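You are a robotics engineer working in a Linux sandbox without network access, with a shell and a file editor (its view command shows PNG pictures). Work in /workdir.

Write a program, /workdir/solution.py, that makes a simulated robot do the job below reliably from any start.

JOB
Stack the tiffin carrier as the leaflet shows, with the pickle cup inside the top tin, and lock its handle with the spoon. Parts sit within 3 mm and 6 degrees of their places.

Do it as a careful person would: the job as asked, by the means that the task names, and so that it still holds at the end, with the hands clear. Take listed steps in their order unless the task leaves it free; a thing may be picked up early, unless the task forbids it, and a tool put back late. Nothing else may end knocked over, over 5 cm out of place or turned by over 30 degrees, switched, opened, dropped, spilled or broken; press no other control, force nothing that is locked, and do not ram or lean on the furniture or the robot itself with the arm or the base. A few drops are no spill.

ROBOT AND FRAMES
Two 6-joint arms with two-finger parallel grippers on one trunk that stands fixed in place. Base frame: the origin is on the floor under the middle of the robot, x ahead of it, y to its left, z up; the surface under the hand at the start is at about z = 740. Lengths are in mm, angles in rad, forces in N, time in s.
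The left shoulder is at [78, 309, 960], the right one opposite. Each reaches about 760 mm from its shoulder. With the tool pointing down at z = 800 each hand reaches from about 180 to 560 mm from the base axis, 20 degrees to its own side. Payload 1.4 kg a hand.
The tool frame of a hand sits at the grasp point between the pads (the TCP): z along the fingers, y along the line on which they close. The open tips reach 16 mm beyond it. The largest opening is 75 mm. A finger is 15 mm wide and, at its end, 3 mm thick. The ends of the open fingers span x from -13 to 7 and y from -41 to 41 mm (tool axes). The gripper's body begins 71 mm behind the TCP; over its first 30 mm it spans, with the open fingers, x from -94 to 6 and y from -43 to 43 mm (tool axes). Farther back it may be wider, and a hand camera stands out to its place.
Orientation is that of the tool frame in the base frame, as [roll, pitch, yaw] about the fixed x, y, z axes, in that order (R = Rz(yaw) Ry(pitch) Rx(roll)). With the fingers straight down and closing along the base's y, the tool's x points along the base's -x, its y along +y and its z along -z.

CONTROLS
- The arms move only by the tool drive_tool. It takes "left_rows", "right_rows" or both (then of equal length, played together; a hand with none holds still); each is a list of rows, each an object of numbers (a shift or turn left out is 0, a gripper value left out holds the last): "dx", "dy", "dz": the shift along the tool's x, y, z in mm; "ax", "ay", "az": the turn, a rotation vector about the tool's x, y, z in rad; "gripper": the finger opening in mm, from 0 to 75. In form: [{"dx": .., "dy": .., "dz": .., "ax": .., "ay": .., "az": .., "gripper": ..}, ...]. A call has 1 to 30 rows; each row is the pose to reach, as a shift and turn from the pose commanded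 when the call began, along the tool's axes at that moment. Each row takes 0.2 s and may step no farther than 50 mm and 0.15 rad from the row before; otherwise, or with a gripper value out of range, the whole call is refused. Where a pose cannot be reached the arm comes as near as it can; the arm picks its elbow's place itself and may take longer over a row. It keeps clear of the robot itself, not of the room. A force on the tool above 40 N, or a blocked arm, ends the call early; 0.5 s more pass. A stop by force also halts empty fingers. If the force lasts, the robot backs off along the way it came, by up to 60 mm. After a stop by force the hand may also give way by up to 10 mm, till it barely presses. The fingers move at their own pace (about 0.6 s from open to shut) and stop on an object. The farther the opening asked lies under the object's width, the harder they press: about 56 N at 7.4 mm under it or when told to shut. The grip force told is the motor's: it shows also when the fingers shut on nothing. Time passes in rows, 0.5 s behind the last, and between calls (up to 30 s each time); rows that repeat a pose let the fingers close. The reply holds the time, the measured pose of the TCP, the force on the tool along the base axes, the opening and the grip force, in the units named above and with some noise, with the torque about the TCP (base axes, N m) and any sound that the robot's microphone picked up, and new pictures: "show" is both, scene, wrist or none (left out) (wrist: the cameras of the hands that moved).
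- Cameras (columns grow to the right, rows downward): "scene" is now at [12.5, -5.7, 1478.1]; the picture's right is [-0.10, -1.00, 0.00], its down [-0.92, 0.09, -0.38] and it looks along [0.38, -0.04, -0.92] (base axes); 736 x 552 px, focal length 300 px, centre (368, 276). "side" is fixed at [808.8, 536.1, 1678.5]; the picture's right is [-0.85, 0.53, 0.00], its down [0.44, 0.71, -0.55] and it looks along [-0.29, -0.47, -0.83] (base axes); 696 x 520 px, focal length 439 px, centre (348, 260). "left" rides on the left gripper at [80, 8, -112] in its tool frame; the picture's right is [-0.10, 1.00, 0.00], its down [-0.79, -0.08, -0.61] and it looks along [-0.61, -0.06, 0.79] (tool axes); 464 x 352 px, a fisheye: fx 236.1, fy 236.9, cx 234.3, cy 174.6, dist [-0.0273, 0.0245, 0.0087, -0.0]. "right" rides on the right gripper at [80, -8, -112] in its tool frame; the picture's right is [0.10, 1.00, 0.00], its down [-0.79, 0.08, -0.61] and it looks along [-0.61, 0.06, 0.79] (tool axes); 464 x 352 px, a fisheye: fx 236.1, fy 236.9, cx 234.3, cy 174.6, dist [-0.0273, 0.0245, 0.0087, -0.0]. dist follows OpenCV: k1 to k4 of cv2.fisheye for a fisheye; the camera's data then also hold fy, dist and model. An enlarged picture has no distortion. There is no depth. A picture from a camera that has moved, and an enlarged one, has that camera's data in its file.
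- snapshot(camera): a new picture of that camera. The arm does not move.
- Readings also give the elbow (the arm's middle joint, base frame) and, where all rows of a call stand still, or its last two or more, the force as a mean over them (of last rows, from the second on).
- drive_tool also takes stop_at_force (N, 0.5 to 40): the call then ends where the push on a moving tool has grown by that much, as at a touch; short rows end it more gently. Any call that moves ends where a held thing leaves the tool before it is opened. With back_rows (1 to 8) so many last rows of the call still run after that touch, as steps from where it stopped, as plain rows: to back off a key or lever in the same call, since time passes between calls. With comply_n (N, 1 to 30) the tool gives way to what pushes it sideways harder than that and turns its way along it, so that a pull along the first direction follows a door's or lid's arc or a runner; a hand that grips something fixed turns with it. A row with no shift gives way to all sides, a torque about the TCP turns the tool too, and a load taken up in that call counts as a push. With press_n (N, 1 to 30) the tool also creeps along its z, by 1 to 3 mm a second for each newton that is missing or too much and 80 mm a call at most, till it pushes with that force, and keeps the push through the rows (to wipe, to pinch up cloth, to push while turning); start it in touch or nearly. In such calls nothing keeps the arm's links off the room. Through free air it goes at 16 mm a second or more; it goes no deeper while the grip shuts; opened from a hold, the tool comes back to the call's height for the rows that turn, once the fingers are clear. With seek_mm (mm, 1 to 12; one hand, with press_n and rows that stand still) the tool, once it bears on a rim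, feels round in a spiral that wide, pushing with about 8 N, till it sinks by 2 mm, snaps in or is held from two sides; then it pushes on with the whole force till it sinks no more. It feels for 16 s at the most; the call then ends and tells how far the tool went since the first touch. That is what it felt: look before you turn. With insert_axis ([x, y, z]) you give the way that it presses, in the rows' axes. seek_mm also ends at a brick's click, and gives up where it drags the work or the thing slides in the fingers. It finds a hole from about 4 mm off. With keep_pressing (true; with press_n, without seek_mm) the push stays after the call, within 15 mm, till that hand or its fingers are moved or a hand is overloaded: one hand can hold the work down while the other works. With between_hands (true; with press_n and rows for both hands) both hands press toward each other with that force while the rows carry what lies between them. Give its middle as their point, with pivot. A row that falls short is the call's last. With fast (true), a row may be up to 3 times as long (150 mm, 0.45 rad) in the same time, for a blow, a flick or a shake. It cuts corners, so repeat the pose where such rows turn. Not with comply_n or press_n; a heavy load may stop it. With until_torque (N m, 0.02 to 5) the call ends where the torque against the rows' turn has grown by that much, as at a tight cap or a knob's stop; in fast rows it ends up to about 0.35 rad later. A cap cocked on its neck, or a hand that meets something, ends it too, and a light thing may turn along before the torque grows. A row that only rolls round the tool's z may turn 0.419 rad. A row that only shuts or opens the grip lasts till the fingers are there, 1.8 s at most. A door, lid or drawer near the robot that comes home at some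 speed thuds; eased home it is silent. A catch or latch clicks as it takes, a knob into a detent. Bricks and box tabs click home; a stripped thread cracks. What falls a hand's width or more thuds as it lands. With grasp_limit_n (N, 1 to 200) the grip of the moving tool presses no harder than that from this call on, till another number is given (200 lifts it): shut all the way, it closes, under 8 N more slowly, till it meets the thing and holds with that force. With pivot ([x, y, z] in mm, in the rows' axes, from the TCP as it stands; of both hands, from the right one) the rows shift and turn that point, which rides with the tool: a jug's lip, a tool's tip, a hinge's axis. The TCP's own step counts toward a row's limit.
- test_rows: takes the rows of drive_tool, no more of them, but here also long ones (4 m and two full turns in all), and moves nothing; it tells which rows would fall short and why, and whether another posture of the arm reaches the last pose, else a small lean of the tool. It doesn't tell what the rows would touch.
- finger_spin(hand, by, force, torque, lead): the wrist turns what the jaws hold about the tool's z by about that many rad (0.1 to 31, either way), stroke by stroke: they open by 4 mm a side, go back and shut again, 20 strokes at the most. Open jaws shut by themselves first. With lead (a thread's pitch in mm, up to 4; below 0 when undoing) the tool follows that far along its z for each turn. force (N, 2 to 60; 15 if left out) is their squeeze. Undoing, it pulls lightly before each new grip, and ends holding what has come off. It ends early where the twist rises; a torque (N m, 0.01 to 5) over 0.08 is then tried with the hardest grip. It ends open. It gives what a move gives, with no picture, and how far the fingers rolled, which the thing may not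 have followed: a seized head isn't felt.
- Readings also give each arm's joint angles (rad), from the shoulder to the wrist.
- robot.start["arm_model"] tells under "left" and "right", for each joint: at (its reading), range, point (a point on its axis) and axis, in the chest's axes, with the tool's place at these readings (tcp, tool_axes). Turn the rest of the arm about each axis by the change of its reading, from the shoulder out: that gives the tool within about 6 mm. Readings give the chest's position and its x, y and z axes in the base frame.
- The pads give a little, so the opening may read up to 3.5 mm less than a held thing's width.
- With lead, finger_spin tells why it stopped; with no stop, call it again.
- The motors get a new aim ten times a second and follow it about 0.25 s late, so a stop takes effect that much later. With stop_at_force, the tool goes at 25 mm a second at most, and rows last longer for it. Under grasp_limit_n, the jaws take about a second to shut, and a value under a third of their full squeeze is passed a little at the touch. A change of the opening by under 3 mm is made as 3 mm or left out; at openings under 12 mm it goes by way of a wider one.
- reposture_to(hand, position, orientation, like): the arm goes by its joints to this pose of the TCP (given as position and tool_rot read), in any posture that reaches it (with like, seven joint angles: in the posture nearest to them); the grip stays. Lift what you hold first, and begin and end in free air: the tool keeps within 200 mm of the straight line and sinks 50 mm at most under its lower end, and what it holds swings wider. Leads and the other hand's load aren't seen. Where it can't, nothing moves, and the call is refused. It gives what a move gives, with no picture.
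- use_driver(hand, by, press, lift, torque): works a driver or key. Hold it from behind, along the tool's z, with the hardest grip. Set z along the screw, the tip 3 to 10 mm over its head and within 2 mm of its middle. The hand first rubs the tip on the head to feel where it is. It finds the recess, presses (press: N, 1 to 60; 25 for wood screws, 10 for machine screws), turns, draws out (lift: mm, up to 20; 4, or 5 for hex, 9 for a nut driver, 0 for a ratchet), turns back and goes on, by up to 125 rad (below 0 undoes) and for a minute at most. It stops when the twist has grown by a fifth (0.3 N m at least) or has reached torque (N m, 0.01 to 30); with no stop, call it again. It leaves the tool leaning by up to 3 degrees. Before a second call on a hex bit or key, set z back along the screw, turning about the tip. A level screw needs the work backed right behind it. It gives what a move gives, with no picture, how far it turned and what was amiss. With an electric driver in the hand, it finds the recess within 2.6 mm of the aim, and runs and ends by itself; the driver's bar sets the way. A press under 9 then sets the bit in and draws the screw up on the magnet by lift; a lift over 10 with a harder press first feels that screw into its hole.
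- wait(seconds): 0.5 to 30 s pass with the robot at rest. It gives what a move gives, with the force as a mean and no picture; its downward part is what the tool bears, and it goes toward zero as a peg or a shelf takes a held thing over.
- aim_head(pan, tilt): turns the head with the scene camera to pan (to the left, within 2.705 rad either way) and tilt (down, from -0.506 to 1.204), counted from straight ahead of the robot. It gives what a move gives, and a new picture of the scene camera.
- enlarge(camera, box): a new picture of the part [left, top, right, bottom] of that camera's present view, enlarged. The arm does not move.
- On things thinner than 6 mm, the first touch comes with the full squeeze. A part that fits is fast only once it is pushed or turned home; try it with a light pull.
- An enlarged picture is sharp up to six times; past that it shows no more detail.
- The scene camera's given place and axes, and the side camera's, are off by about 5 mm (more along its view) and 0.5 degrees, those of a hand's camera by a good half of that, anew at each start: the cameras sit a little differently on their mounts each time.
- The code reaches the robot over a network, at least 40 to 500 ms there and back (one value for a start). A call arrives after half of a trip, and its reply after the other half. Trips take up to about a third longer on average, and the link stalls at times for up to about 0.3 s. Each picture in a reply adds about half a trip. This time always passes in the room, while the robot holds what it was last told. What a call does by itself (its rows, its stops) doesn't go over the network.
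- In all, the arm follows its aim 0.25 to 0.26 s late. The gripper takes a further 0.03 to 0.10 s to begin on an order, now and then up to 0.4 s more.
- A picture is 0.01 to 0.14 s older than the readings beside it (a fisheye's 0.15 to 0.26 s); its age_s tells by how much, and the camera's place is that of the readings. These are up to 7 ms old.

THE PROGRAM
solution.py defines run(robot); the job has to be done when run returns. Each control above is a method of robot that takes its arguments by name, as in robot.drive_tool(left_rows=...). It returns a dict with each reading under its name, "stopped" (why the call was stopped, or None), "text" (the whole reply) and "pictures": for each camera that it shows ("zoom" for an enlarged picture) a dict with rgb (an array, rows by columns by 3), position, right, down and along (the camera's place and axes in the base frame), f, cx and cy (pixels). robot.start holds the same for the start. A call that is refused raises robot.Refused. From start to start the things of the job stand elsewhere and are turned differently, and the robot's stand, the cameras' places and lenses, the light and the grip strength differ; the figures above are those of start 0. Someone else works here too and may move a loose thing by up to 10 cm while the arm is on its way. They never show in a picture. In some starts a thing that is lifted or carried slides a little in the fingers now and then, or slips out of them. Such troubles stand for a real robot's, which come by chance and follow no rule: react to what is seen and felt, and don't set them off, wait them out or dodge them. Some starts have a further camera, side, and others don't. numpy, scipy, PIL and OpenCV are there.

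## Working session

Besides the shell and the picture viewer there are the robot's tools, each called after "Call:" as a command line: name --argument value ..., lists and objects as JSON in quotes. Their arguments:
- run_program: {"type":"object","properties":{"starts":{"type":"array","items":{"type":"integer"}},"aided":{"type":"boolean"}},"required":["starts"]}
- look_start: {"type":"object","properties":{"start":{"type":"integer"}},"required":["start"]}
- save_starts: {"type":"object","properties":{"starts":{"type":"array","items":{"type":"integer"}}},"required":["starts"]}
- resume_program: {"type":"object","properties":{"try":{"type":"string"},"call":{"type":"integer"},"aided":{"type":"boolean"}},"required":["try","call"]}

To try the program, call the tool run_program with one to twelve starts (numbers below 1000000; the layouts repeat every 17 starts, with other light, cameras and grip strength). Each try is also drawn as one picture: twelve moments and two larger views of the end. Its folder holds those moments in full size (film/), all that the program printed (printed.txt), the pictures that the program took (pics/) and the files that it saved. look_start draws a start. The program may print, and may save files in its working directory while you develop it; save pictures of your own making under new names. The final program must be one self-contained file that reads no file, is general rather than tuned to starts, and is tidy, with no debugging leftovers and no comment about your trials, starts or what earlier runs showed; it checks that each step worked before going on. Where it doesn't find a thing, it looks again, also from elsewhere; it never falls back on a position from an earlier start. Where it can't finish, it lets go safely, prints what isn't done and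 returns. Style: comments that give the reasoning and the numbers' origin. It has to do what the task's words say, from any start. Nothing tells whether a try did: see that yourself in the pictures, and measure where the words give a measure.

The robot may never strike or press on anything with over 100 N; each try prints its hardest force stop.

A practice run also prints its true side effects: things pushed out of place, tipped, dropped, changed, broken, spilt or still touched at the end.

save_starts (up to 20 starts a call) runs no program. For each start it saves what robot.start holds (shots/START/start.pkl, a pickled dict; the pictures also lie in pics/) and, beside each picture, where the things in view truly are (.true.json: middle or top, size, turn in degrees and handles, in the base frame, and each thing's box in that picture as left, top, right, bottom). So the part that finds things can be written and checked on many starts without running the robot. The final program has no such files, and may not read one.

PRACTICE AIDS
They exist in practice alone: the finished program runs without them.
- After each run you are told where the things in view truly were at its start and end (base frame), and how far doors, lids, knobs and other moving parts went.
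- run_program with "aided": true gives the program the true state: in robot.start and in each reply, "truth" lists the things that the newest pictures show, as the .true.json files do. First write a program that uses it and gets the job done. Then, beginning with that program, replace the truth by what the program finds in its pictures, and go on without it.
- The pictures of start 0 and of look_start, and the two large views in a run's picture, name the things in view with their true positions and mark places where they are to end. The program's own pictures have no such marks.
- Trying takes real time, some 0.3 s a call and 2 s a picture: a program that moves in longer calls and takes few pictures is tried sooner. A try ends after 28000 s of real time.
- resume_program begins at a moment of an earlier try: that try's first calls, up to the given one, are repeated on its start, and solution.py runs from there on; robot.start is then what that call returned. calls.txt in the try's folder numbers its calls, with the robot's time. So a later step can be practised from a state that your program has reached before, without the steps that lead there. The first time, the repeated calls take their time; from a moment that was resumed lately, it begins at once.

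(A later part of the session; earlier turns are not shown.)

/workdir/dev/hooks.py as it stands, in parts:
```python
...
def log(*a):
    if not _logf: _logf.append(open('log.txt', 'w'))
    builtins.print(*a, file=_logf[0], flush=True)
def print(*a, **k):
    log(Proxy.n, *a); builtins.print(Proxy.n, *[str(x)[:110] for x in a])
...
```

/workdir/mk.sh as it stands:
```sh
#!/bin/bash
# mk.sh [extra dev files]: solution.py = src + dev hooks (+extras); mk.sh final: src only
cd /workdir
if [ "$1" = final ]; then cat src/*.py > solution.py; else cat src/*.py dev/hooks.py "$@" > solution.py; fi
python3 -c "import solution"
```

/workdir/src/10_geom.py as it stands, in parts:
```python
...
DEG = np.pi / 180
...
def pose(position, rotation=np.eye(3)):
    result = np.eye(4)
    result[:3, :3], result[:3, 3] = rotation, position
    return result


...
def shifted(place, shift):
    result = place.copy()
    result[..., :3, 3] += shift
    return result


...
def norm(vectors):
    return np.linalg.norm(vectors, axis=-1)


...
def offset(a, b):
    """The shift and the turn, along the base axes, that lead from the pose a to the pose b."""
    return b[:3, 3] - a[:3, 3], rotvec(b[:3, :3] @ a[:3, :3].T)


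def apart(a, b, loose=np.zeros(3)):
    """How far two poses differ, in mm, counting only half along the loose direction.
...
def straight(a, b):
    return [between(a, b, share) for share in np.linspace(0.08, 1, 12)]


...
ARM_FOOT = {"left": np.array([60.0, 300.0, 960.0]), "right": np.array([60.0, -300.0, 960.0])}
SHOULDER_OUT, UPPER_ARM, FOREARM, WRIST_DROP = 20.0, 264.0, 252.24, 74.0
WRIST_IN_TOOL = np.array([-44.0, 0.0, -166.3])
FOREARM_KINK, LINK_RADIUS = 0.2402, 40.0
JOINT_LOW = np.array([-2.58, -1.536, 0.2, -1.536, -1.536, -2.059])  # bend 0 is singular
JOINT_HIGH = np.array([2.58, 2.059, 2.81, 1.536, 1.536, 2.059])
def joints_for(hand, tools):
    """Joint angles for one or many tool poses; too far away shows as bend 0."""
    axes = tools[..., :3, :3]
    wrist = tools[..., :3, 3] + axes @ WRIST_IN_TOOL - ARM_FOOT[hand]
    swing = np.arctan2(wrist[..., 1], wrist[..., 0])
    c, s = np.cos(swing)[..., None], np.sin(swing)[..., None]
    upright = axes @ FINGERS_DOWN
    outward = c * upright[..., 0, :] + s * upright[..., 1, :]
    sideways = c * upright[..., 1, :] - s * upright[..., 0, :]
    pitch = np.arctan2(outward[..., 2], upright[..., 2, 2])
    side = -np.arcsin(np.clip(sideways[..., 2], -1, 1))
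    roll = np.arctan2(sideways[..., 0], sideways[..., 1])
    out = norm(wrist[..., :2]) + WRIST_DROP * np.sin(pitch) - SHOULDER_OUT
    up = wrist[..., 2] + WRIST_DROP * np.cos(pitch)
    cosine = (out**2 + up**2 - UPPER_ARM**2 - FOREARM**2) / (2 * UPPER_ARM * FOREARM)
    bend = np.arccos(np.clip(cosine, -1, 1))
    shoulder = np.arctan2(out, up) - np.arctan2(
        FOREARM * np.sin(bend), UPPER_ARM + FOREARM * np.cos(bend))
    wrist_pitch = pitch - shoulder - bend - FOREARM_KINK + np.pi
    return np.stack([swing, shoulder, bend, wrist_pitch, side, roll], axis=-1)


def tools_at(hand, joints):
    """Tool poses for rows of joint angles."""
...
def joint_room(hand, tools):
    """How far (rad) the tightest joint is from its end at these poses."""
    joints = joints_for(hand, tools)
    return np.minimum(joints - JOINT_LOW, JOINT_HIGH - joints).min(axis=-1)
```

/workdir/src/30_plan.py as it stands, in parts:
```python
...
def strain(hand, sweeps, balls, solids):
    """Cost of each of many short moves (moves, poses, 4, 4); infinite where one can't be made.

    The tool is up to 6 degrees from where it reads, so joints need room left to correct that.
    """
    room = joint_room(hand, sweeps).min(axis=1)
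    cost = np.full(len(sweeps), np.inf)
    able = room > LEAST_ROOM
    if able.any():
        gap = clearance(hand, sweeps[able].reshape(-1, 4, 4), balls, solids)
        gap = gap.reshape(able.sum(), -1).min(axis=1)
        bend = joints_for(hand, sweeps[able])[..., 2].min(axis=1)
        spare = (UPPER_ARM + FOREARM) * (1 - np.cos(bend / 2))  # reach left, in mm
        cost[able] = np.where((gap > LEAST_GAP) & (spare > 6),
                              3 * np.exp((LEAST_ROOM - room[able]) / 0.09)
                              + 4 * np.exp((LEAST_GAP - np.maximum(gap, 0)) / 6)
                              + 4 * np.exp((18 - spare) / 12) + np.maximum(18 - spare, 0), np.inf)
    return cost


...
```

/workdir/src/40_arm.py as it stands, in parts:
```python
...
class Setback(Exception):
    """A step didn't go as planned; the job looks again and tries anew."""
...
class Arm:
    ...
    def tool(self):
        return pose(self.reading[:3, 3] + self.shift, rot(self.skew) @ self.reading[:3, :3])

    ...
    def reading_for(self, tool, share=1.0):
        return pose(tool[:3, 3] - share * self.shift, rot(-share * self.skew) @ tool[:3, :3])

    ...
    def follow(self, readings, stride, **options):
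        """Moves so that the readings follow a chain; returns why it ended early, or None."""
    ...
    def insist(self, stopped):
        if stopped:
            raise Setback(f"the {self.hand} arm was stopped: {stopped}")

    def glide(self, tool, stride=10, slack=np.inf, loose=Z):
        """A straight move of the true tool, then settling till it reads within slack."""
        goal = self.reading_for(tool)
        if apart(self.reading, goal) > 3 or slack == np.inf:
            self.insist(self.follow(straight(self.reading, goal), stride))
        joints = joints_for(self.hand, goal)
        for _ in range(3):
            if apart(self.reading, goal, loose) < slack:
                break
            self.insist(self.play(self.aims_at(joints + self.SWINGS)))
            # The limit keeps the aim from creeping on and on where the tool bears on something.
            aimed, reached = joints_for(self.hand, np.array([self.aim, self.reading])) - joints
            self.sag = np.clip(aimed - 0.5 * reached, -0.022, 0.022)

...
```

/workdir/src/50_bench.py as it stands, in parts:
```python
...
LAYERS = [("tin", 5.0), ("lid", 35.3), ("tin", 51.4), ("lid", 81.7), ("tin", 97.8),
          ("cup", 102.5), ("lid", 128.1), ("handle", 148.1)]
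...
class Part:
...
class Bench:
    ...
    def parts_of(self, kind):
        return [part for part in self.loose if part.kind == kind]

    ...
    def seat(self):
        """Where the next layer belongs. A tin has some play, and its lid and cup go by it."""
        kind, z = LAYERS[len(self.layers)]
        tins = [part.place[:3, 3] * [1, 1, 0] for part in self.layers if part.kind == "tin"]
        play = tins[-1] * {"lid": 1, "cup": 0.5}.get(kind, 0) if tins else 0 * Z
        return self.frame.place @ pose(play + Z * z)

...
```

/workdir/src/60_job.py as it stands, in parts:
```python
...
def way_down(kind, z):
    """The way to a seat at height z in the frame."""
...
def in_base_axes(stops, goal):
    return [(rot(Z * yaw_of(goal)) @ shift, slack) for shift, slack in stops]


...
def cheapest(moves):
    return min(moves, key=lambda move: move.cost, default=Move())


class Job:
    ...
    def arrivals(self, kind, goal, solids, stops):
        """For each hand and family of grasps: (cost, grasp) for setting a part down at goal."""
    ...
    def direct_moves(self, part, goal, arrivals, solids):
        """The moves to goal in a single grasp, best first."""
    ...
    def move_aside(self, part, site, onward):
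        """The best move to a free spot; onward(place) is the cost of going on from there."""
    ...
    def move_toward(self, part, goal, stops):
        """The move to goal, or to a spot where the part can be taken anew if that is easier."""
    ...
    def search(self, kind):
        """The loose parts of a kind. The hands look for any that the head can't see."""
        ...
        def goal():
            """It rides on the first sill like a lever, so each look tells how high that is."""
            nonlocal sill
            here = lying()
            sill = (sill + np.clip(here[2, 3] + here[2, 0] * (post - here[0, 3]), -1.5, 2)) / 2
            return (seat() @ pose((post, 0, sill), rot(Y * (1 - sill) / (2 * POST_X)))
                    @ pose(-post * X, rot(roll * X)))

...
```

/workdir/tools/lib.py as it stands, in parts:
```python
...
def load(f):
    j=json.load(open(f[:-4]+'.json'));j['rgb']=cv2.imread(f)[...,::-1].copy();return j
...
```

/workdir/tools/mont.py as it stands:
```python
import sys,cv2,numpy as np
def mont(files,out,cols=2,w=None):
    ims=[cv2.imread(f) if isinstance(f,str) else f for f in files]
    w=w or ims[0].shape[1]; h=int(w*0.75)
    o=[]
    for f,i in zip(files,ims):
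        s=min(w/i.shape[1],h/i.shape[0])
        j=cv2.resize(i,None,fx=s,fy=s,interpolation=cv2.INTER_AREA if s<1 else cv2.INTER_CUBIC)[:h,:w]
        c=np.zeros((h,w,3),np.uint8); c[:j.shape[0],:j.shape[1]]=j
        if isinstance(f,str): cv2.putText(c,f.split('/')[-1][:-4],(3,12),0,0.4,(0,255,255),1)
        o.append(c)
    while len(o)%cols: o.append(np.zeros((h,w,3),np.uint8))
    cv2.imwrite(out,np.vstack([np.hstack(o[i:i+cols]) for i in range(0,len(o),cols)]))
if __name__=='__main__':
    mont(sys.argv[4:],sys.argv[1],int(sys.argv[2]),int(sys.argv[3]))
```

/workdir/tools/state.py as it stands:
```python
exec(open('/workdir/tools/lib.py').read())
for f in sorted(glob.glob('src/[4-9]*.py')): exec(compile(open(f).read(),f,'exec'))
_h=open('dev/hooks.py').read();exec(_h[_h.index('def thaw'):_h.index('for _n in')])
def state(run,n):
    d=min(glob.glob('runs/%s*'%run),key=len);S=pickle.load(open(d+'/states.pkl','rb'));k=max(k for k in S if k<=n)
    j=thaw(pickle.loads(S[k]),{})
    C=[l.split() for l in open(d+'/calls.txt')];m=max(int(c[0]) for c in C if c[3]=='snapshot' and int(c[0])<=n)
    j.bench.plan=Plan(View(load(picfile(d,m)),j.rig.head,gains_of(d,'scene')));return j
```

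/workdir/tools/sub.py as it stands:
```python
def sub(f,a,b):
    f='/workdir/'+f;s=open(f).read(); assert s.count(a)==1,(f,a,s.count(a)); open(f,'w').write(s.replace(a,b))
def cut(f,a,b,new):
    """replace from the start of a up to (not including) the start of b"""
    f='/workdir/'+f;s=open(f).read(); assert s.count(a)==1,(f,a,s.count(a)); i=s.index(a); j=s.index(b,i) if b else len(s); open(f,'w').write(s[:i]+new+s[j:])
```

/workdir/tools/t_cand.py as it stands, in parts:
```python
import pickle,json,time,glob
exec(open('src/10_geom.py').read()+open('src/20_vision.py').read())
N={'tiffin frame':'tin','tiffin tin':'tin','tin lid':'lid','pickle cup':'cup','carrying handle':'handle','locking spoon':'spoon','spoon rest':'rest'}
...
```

```bash
cd /workdir; cat > tools/t_227.py <<'E'
exec(open('/workdir/tools/state.py').read())
np.set_printoptions(precision=2,suppress=True,linewidth=200)
j=state('057_start227',241)
L=pickle.load(open('runs/057_start227/log.pkl','rb'))
for e in L:
    if e['who']=='seen' and e['n']>=241:
        print(e['n'],'read',e['reading'][:3,3],joints_for('left',e['reading']),'true',e['tool'][:3,3],joints_for('left',e['tool']))
        last=e
b=j.bench
part=[p for p in b.loose if p.kind=='tin'][0]
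m=j.move_toward(part,b.seat(),way_down('tin',LAYERS[len(b.layers)][1]))
print(m.cost,m.hand,m.grasp.family)
arm=j.arms['left'];arm.shift,arm.skew=offset(last['reading'],last['tool'])
for s,_ in m.stops:
    t=shifted(m.goal,s)@m.grasp.tool
    r=arm.reading_for(t)
    print(s,joints_for('left',t),joint_room('left',t),'corr',joints_for('left',r),joint_room('left',r), apart(tools_at('left',joints_for('left',r))[0],r))
solids=b.solids(part);stops=in_base_axes(way_down('tin',LAYERS[len(b.layers)][1]),b.seat())
arr=j.arrivals('tin',b.seat(),solids,stops)
for mv in j.direct_moves(part,b.seat(),arr,solids)[:8]: print(mv.cost,mv.hand,mv.grasp.family)
d=j.move_aside(part,b.seat(),lambda place:3+cheapest(j.direct_moves(Part('tin',place),b.seat(),arr,solids)).cost)
print('detour',d.cost,d.hand,d.grasp and d.grasp.family,d.goal is not None and d.goal[:3,3])
E
python3 tools/t_227.py; ls runs/057_start227/pics | sed -n 1,400p | awk -F_ '$1>=243 && $1<=258' | grep png
```

```text
243 read [399.3 194.2 841.6] [-0.58  0.48  1.67  0.83  0.86  1.67] true [388.6  195.38 844.67] [-0.6   0.42  1.74  0.8   0.86  1.75]
251 read [413.2 -46.6 982. ] [-0.58  0.81  0.54  1.37 -0.85 -1.33] true [410.24 -37.31 981.91] [-0.58  0.63  0.86  1.12 -0.81 -1.26]
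9.814732269708879 left ((np.float64(1.2217304763960306), -1), 0.8726646259971648)
[  0.    0.  107.2] [-0.58  0.82  0.53  1.38 -0.86 -1.33] 0.15979879585255974 corr [-0.59  1.1   0.    1.74 -0.89 -1.41] -0.20737749903074 10.279343809129843
[ 0.   0.  85.2] [-0.58  0.79  0.66  1.27 -0.86 -1.33] 0.26811350020048486 corr [-0.59  1.14  0.    1.71 -0.89 -1.41] -0.2 0.7319821183405106
[ 0.   0.  56.2] [-0.58  0.78  0.79  1.15 -0.86 -1.33] 0.39055161014159445 corr [-0.59  0.99  0.41  1.44 -0.89 -1.41] 0.09115577305017597 1.0423688572864834e-12
[ 0.   0.  45.2] [-0.58  0.78  0.83  1.1  -0.86 -1.33] 0.433176282381865 corr [-0.59  0.98  0.48  1.39 -0.89 -1.41] 0.14729853612227228 1.0423688572864834e-12
[0. 0. 9.] [-0.58  0.8   0.95  0.97 -0.86 -1.33] 0.5631578722389841 corr [-0.59  0.97  0.64  1.24 -0.89 -1.41] 0.2993851466811701 1.028717677401146e-12
9.814732269708879 left ((np.float64(1.2217304763960306), -1), 0.8726646259971648)
20.411757594768787 right ((np.float64(1.5707963267948966), 1), 1.0471975511965976)
detour 6.837731792236205 left ((np.float64(1.0471975511965976), -1), 0.6981317007977318) [ 396. -238.  740.]
243_zoom.png
247_zoom.png
249_zoom.png
250_zoom.png
253_zoom.png
258_zoom.png
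```

```bash
cd /workdir; cat > tools/t_room.py <<'E'
exec(open('/workdir/tools/lib.py').read())
import re
np.set_printoptions(precision=2,suppress=True,linewidth=200)
rows=[]
for d in sorted(glob.glob('runs/05*')):
    try: L=pickle.load(open(d+'/log.pkl','rb'));T=open(d+'/log.txt').read().split('\n')
    except Exception: continue
    takes=[(int(l.split()[1]),l.split()[3],l.split()[4],float(re.search(r'cost ([\d.]+)',l)[1]),int(re.search(r'lean (\d+)',l)[1]),l) for l in T if l.startswith('TAKE')]
    again=[int(l.split()[0]) for l in T if 'Trying again' in l]
    for i,(n,k,h,c,lean,l) in enumerate(takes):
        n1=takes[i+1][0] if i+1<len(takes) else 1e9
        S=[e for e in L if e['who']=='seen' and n<=e['n']<n1 and e['hand']==h]
        if not S: continue
        r=[(joint_room(h,e['reading']),joints_for(h,e['reading'])[2],e['n'],e['load']) for e in S]
        rows.append((min(r)[0],min(x[1] for x in r),c,k,h,lean,d[5:],n,min(r)[3],sum(n<=a<n1 for a in again)))
print(len(rows))
for r in sorted(rows)[:28]: print('room %.2f bend %.2f cost %.1f %s %s lean %d %s @%d load %s again %d'%r)
import collections
for k in ('frame','tin','lid','cup','handle','spoon'):
    c=np.array([r[2] for r in rows if r[3]==k]);a=np.array([r[9]>0 for r in rows if r[3]==k])
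    print(k,[(lo,int(((c>=lo)&(c<hi)).sum()),int(a[(c>=lo)&(c<hi)].sum())) for lo,hi in ((0,2),(2,4),(4,6),(6,8),(8,10),(10,99))])
E
python3 tools/t_room.py
```

```text
1163
room 0.01 bend 0.95 cost 5.5 spoon right lean 10 050_start159 @532 load spoon again 0
room 0.01 bend 1.08 cost 5.7 handle right lean 30 052_start178 @438 load None again 0
room 0.02 bend 0.76 cost 6.7 handle right lean 30 055_start200 @428 load None again 0
room 0.02 bend 0.91 cost 5.5 handle right lean 20 050_start151 @490 load None again 0
room 0.02 bend 1.07 cost 5.4 handle right lean 30 053_start185 @425 load None again 0
room 0.02 bend 0.94 cost 5.9 handle right lean 20 054_start195 @419 load None again 0
room 0.02 bend 0.96 cost 5.5 handle right lean 20 053_start183 @410 load None again 0
room 0.03 bend 1.09 cost 5.4 handle right lean 30 057_start229 @452 load None again 0
room 0.03 bend 1.09 cost 5.8 handle right lean 30 056_start212 @464 load None again 0
room 0.03 bend 0.96 cost 5.4 handle right lean 20 050_start149 @410 load None again 0
room 0.03 bend 1.09 cost 5.7 handle right lean 30 050_start161 @436 load None again 0
room 0.03 bend 0.86 cost 7.7 handle right lean 40 057_start210 @502 load None again 0
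room 0.03 bend 0.85 cost 7.9 handle right lean 40 056_start210 @656 load None again 0
room 0.03 bend 1.09 cost 2.8 spoon right lean 30 050_start161 @493 load None again 1
room 0.09 bend 1.09 cost 5.5 spoon right lean 10 056_start217 @393 load spoon again 0
room 0.15 bend 1.11 cost 3.0 spoon right lean 20 054_start188 @440 load spoon again 0
room 0.15 bend 0.76 cost 8.5 handle right lean 20 053_start173 @390 load None again 0
room 0.16 bend 0.75 cost 8.2 handle right lean 20 054_start190 @396 load None again 0
room 0.17 bend 0.54 cost 9.8 tin left lean 50 057_start227 @241 load tin again 6
room 0.17 bend 0.74 cost 8.3 handle right lean 20 050_start156 @459 load None again 0
room 0.17 bend 1.14 cost 4.6 spoon right lean 20 050_start149 @463 load spoon again 0
room 0.17 bend 0.62 cost 9.1 tin right lean 20 052_start172 @264 load tin again 0
room 0.18 bend 1.16 cost 5.0 spoon right lean 20 053_start183 @467 load spoon again 0
room 0.18 bend 1.05 cost 3.9 tin left lean 10 057_start210 @253 load None again 0
room 0.20 bend 0.91 cost 7.6 handle right lean 20 052_start172 @389 load None again 0
room 0.21 bend 0.75 cost 8.6 handle right lean 20 050_start155 @419 load None again 0
room 0.21 bend 0.83 cost 3.6 tin left lean 20 055_start203 @254 load None again 0
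room 0.21 bend 0.73 cost 8.9 handle right lean 20 054_start189 @423 load None again 0
frame [(0, 76, 4), (2, 10, 0), (4, 0, 0), (6, 0, 0), (8, 0, 0), (10, 0, 0)]
tin [(0, 29, 0), (2, 138, 6), (4, 69, 1), (6, 34, 0), (8, 22, 1), (10, 5, 0)]
lid [(0, 32, 2), (2, 226, 4), (4, 29, 4), (6, 2, 1), (8, 2, 0), (10, 0, 0)]
cup [(0, 0, 0), (2, 91, 1), (4, 6, 0), (6, 1, 0), (8, 0, 0), (10, 0, 0)]
handle [(0, 58, 3), (2, 13, 0), (4, 45, 0), (6, 22, 0), (8, 14, 0), (10, 0, 0)]
spoon [(0, 143, 1), (2, 88, 2), (4, 8, 0), (6, 0, 0), (8, 0, 0), (10, 0, 0)]
```

```bash
cd /workdir; cat > tools/t_room2.py <<'E'
exec(open('/workdir/tools/lib.py').read())
import re,collections
np.set_printoptions(precision=1,suppress=True,linewidth=200)
def reach(h,t):
    q=joints_for(h,t);axes=t[:3,:3];w=t[:3,3]+axes@WRIST_IN_TOOL-ARM_FOOT[h]
    p=q[3]+q[1]+q[2]+FOREARM_KINK-np.pi
    return UPPER_ARM+FOREARM-np.hypot(norm(w[:2])+WRIST_DROP*np.sin(p)-SHOULDER_OUT,w[2]+WRIST_DROP*np.cos(p))
D=collections.defaultdict(list);Q=collections.defaultdict(list)
for d in sorted(glob.glob('runs/05*')):
    try: L=pickle.load(open(d+'/log.pkl','rb'))
    except Exception: continue
    last=None
    for e in L:
        if e['who']=='seen':
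            key=(e['hand'],e['load'])
            if key!=last:
                a,b=reach(e['hand'],e['reading']),reach(e['hand'],e['tool'])
                if a<110:
                    D[e['load']].append((a-b,a));Q[e['load']].append(joints_for(e['hand'],e['reading'])-joints_for(e['hand'],e['tool']))
            last=key
for k,v in D.items():
    v=np.array(v);print(k,len(v),'spare lost by correction: pct',np.percentile(v[:,0],[0,1,5,25,50,75,95,100]),'least spare',np.sort(v[:,1])[:8])
    print('    joint err sd',np.std(Q[k],axis=0)*100,'max',np.abs(Q[k]).max(axis=0)*100)
E
python3 tools/t_room2.py
```

```text
None 350 spare lost by correction: pct [-21.3 -20.1 -14.5  -6.6  -2.    3.9  10.6  33.1] least spare [18.7 19.7 30.2 31.5 33.4 33.8 34.1 34.5]
    joint err sd [2.3 3.8 6.  5.8 3.2 3.5] max [14.2 13.7 23.9 26.6 15.4 16.9]
tin 260 spare lost by correction: pct [-27.8 -17.1 -12.   -3.1   2.2   7.   13.4  23.2] least spare [18.5 19.  19.1 19.4 19.5 20.  20.  20. ]
    joint err sd [1.7 5.1 8.1 7.6 2.8 4.1] max [ 5.6 18.2 31.4 25.2 13.1 15. ]
lid 254 spare lost by correction: pct [-15.1 -14.4 -10.8  -4.8  -1.    4.3  10.2  13.6] least spare [17.3 19.1 26.8 27.5 29.6 31.4 35.  36.9]
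    joint err sd [1.8 3.4 5.4 5.2 2.6 1.5] max [ 5.5 10.3 19.2 13.1  6.8  4.2]
cup 90 spare lost by correction: pct [-13.8 -13.6 -11.5  -7.2  -2.7   2.7   7.6  10.7] least spare [40.7 41.1 41.2 42.6 42.7 42.9 44.6 45.1]
    joint err sd [1.8 3.5 4.9 5.3 2.4 3.3] max [ 6.   7.7 11.8 10.1  6.3  7.2]
handle 100 spare lost by correction: pct [-14.1 -13.5 -11.4  -4.9  -1.    2.3   7.8  11.8] least spare [29.5 36.6 37.1 37.5 39.2 40.2 40.5 41.1]
    joint err sd [1.7 3.4 5.  4.9 2.5 1.9] max [ 4.5  7.6 12.  11.5  5.   7.7]
frame 32 spare lost by correction: pct [-17.3 -17.  -13.4  -5.2  -1.    3.8   7.9   8.3] least spare [47.1 49.2 49.8 49.8 51.1 54.2 60.5 60.8]
    joint err sd [1.7 3.5 4.9 4.7 2.  2.1] max [ 4.4  8.1 13.3 10.4  4.6  7.1]
spoon 8 spare lost by correction: pct [-21.1 -20.7 -19.2 -11.3  -8.7  -1.6   4.    6. ] least spare [ 87.5  92.6  96.4  97.2 101.1 103.2 103.3 106.4]
    joint err sd [1.8 3.1 5.3 5.  4.3 3.5] max [ 3.8  8.1 14.   9.9 10.3  6.2]
```

```bash
cd /workdir; cat tools/t_hid2.py; nproc
```

```text
exec(open('/workdir/tools/state.py').read())
import re
src=open('src/60_job.py').read()
V={'A':src.replace('"lid": 0.52','"lid": 0.55'),'C':src}
J={}
for k,s in V.items():
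    g=dict(globals()); exec(s,g); J[k]=g
for d in sorted(glob.glob('runs/'+sys.argv[1])):
    t=open(d+'/log.txt').read(); seen=set()
    for m in re.finditer(r'TAKE (\d+) t=\S+ lid \w+ \[(.*?)\] -> \[(.*?)\]',t):
        z=round(float(m[3].split()[-1]))
        if z<760 or z in seen: continue
        seen.add(z); j=state(d[5:],int(m[1])); b=j.bench; j.tried=[]
        if LAYERS[len(b.layers)][0]!='lid': continue
        P=np.array(m[2].split(),float); part=min(b.parts_of('lid'),key=lambda p:norm(p.place[:3,3]-P)); out=[]
        for k,g in J.items():
            j.__class__=g['Job']; seat=b.seat(); stops=way_down(*LAYERS[len(b.layers)])
            mv=cheapest(j.move_toward(p,seat,stops) for p in b.parts_of('lid'))
            vis=0
            if mv.stacking:
                w=shifted(mv.goal,mv.stops[1][0]); tool=w@mv.grasp.tool
                dr=Drawn('lid',w,b.plan.view,[apply(tool,x) for x in gripper_bodies(mv.grasp.width)]+link_bodies(mv.hand,tool)); vis=len(dr.pixels)/dr.total
            out.append('%s %2d vis %.2f c%.1f'%(mv.hand[0],round(mv.grasp.lean/DEG),vis,mv.cost))
        print(d[5:],z,' | '.join(out),'*' if out[0][:13]!=out[1][:13] else '',flush=True)
2
```

```bash
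cd /workdir; cat > tools/t_spare.py <<'E'
exec(open('/workdir/tools/state.py').read())
import re,time
s3=open('src/30_plan.py').read();s6=open('src/60_job.py').read()
old='4 * np.exp((18 - spare) / 12) + np.maximum(18 - spare, 0)'
assert old in s3
V={'A':(s3,s6),'B':(s3.replace(old,'4 * np.exp((18 - spare) / 12) + np.maximum(28 - spare, 0) * 0.6'),s6)}
J={}
for k,s in V.items():
    g=dict(globals()); exec(s[0],g);exec(s[1],g); J[k]=g
for d in sorted(glob.glob('runs/'+sys.argv[1])):
    t=open(d+'/log.txt').read(); seen=set()
    for m in re.finditer(r'TAKE (\d+) t=\S+ (tin|lid) \w+ \[(.*?)\] -> \[(.*?)\] lean \d+ cost ([\d.]+)',t):
        z=round(float(m[4].split()[-1]))
        if z<741 or z in seen or float(m[5])<4.5: continue
        seen.add(z); j=state(d[5:],int(m[1])); b=j.bench; j.tried=[]
        if LAYERS[len(b.layers)][0]!=m[2]: continue
        out=[]
        for k,g in J.items():
            j.__class__=g['Job']; seat=b.seat(); stops=way_down(*LAYERS[len(b.layers)]);t0=time.time()
            mv=cheapest(j.move_toward(p,seat,stops) for p in b.parts_of(m[2]))
            sp=lambda T:516*(1-np.cos(joints_for(mv.hand,T)[2]/2))
            T=shifted(mv.goal,mv.stops[0][0])@mv.grasp.tool
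            out.append('%s %s %2d spare %3.0f room %.2f pick %3.0f c%4.1f %2.0fs'%('stack' if mv.stacking else 'RELAY',mv.hand[0],round(mv.grasp.lean/DEG),sp(T),joint_room(mv.hand,T),sp(mv.part.place@mv.grasp.tool@mv.grasp.way_in[0]),mv.cost,time.time()-t0))
        print(d[5:],m[2],z,' | '.join(out),'*' if out[0][:20]!=out[1][:20] else '',flush=True)
E
(timeout 560 python3 tools/t_spare.py '057*' > /tmp/a.txt 2>&1 &); timeout 560 python3 tools/t_spare.py '056*' > /tmp/b.txt 2>&1; sleep 5; cat /tmp/a.txt /tmp/b.txt
```

```text
057_start210 lid 775 stack r 20 spare  31 room 0.50 pick 205 c 5.9  2s | stack r 20 spare  31 room 0.50 pick 205 c 5.9  1s 
057_start210 lid 822 stack r 20 spare  17 room 0.32 pick 230 c 9.4  1s | RELAY r 10 spare 210 room 0.94 pick 217 c 6.9  5s *
057_start226 tin 745 stack l 50 spare  33 room 0.36 pick 110 c 7.1  7s | stack l 50 spare  33 room 0.36 pick 110 c 7.1 12s 
057_start226 tin 791 stack l 50 spare  31 room 0.35 pick  98 c 5.3  7s | stack l 50 spare  31 room 0.35 pick  98 c 5.3  7s 
057_start227 tin 838 stack l 50 spare  18 room 0.16 pick 168 c 9.8  1s | RELAY l 40 spare  33 room 0.52 pick 200 c 6.8  5s *
057_start228 tin 745 stack r 50 spare  35 room 0.43 pick 158 c 4.8  7s | stack r 50 spare  35 room 0.43 pick 158 c 4.8 13s 
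057_start228 tin 791 stack l 50 spare  19 room 0.26 pick 204 c 8.2  8s | RELAY l 40 spare  51 room 0.70 pick 183 c10.6 19s *
057_start228 lid 822 stack l 20 spare  33 room 0.52 pick 249 c 4.6  1s | stack l 20 spare  33 room 0.52 pick 249 c 4.6  1s 
057_start229 tin 838 stack r 30 spare 105 room 0.71 pick  37 c 4.5  1s | stack r 30 spare 105 room 0.71 pick  37 c 4.8  1s 
057_start230 tin 791 stack l 50 spare  56 room 0.47 pick  87 c 4.1  0s | stack l 50 spare  56 room 0.47 pick  87 c 4.1  0s 
057_start230 lid 822 stack r 30 spare  88 room 0.60 pick  43 c 7.8  1s | stack r 30 spare  88 room 0.60 pick  43 c 7.8  1s 
057_start231 tin 838 stack r 40 spare  32 room 0.23 pick  19 c 9.7  1s | RELAY r 30 spare 206 room 0.79 pick  45 c 4.9  4s *
057_start234 tin 745 stack r 50 spare  33 room 0.41 pick 303 c 7.9 16s | stack r 50 spare  33 room 0.41 pick 303 c 7.9 18s 
057_start234 tin 791 stack r 50 spare  31 room 0.39 pick  84 c 5.3  8s | stack r 50 spare  31 room 0.39 pick  84 c 5.3 11s 
056_start209 tin 745 stack l 50 spare  37 room 0.41 pick 113 c 6.7  7s | stack l 50 spare  37 room 0.41 pick 113 c 6.7  8s 
056_start209 tin 791 stack l 50 spare  35 room 0.39 pick  99 c 4.9  9s | stack l 50 spare  35 room 0.39 pick  99 c 4.9  8s 
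056_start210 lid 775 stack r 20 spare  31 room 0.49 pick 230 c 5.7  3s | stack r 20 spare  31 room 0.49 pick 230 c 5.7  3s 
056_start210 lid 822 stack r 20 spare  19 room 0.34 pick 300 c 8.6  0s | RELAY l 38 spare 247 room 0.44 pick  62 c 8.4  4s *
056_start211 tin 745 stack r 50 spare  37 room 0.46 pick 158 c 4.5  8s | stack r 50 spare  37 room 0.46 pick 158 c 4.5 15s 
056_start211 tin 791 stack l 50 spare  19 room 0.25 pick 204 c 8.2  8s | RELAY l 40 spare  44 room 0.63 pick 185 c10.3 23s *
056_start217 tin 792 stack l 20 spare  30 room 0.29 pick 306 c 6.1  6s | stack l 20 spare  30 room 0.29 pick 306 c 6.1  6s 
056_start218 tin 745 stack l 50 spare  23 room 0.31 pick 224 c 7.0  6s | stack r 50 spare  33 room 0.41 pick 102 c 8.0 12s *
056_start218 tin 791 stack r 50 spare  32 room 0.40 pick 102 c 8.1  7s | stack r 50 spare  32 room 0.40 pick 102 c 8.1  8s 
056_start221 tin 745 stack l 50 spare  23 room 0.35 pick 100 c 6.6 15s | stack l 50 spare  23 room 0.35 pick 100 c 9.3 17s 
056_start221 tin 791 stack l 50 spare  22 room 0.33 pick 236 c 7.0 10s | stack l 50 spare  22 room 0.33 pick 236 c10.7 18s 
```

```bash
cd /workdir; cat > /tmp/ed.py <<'E'
exec(open('/workdir/tools/sub.py').read())
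sub('src/10_geom.py','''    shoulder = np.arctan2(out, up) - np.arctan2(
        FOREARM * np.sin(bend), UPPER_ARM + FOREARM * np.cos(bend))
    wrist_pitch = pitch - shoulder - bend - FOREARM_KINK + np.pi
''','''    bent = np.maximum(bend, JOINT_LOW[2])  # so that an arm at full stretch still points the way
    shoulder = np.arctan2(out, up) - np.arctan2(
        FOREARM * np.sin(bent), UPPER_ARM + FOREARM * np.cos(bent))
    wrist_pitch = pitch - shoulder - bent - FOREARM_KINK + np.pi
''')
sub('src/30_plan.py','''    The tool is up to 6 degrees from where it reads, so joints need room left to correct that.
''','''    The tool is up to 6 degrees from where it reads. To correct that, the joints need room left,
    and the wrist up to 28 mm of reach.
''')
sub('src/30_plan.py','''                              + 4 * np.exp((18 - spare) / 12) + np.maximum(18 - spare, 0), np.inf)
''','''                              + 4 * np.exp((18 - spare) / 12) + 0.6 * np.maximum(28 - spare, 0),
                              np.inf)
''')
sub('src/40_arm.py','''    def glide(self, tool, stride=10, slack=np.inf, loose=Z):
        """A straight move of the true tool, then settling till it reads within slack."""
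        goal = self.reading_for(tool)
        if apart(self.reading, goal) > 3 or slack == np.inf:
            self.insist(self.follow(straight(self.reading, goal), stride))
''','''    def reaches(self, reading):
        """Whether the joints, held within their ranges, bring the tool near this pose."""
        joints = np.clip(joints_for(self.hand, reading), JOINT_LOW, JOINT_HIGH)
        return apart(tools_at(self.hand, joints)[0], reading) < 5

    def glide(self, tool, stride=10, slack=np.inf, loose=Z):
        """A straight move of the true tool, then settling till it reads within slack.

        Where no slack is asked for, it goes only as far as the arm reaches.
        """
        goal = self.reading_for(tool)
        if slack < np.inf and not self.reaches(goal):
            raise Setback(f"the {self.hand} arm doesn't reach so far")
        chain = list(itertools.takewhile(self.reaches, straight(self.reading, goal)))
        if chain and (apart(self.reading, goal) > 3 or slack == np.inf):
            self.insist(self.follow(chain, stride))
''')
E
python3 /tmp/ed.py; awk 'length>100' src/*.py; python3 tools/t_227.py | tail -8; grep -n "joints_for" src/*.py
```

```text
243 read [399.3 194.2 841.6] [-0.58  0.48  1.67  0.83  0.86  1.67] true [388.6  195.38 844.67] [-0.6   0.42  1.74  0.8   0.86  1.75]
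251 read [413.2 -46.6 982. ] [-0.58  0.81  0.54  1.37 -0.85 -1.33] true [410.24 -37.31 981.91] [-0.58  0.63  0.86  1.12 -0.81 -1.26]
6.837731792236205 left ((np.float64(1.0471975511965976), -1), 0.6981317007977318)
[ 0.  0. 48.] [-0.99  1.04  0.72  0.49  0.29  0.37] 0.5198768496962285 corr [-0.98  1.16  0.46  0.68  0.21  0.34] 0.2631455583415643 5.684341886080802e-14
[ 0.  0. 14.] [-0.99  1.09  0.77  0.4   0.29  0.37] 0.5706158601621072 corr [-0.98  1.19  0.54  0.57  0.21  0.34] 0.3414416465451872 1.2710574864626038e-13
15.752032258909704 left ((np.float64(1.2217304763960306), -1), 0.8726646259971648)
25.420565609484807 right ((np.float64(1.5707963267948966), 1), 1.0471975511965976)
detour 6.837731792236205 left ((np.float64(1.0471975511965976), -1), 0.6981317007977318) [ 396. -238.  740.]
src/10_geom.py:136:def joints_for(hand, tools):
src/10_geom.py:177:    swing, shoulder, bend, wrist_pitch, *_ = joints_for(hand, tools).T[..., None]
src/10_geom.py:193:    joints = joints_for(hand, tools)
src/30_plan.py:269:        bend = joints_for(hand, sweeps[able])[..., 2].min(axis=1)
src/40_arm.py:121:        joints = joints_for(self.hand, np.array([self.reading, *readings]))
src/40_arm.py:134:        joints = np.clip(joints_for(self.hand, reading), JOINT_LOW, JOINT_HIGH)
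src/40_arm.py:148:        joints = joints_for(self.hand, goal)
src/40_arm.py:154:            aimed, reached = joints_for(self.hand, np.array([self.aim, self.reading])) - joints
src/40_arm.py:162:        joints = joints_for(self.hand, self.reading)
src/40_arm.py:170:                            joints_for(self.hand, eased) + np.outer([*levels, to, to, to], give))
src/40_arm.py:188:            aim, reply = self.aims_at(joints_for(self.hand, self.reading))[0], self.rig.reply
```

```bash
cd /workdir; ./mk.sh && cp -r src bak/src_run058 && python3 -c "import ast;ast.parse(open('solution.py').read())"
```

```text
(no output)
```

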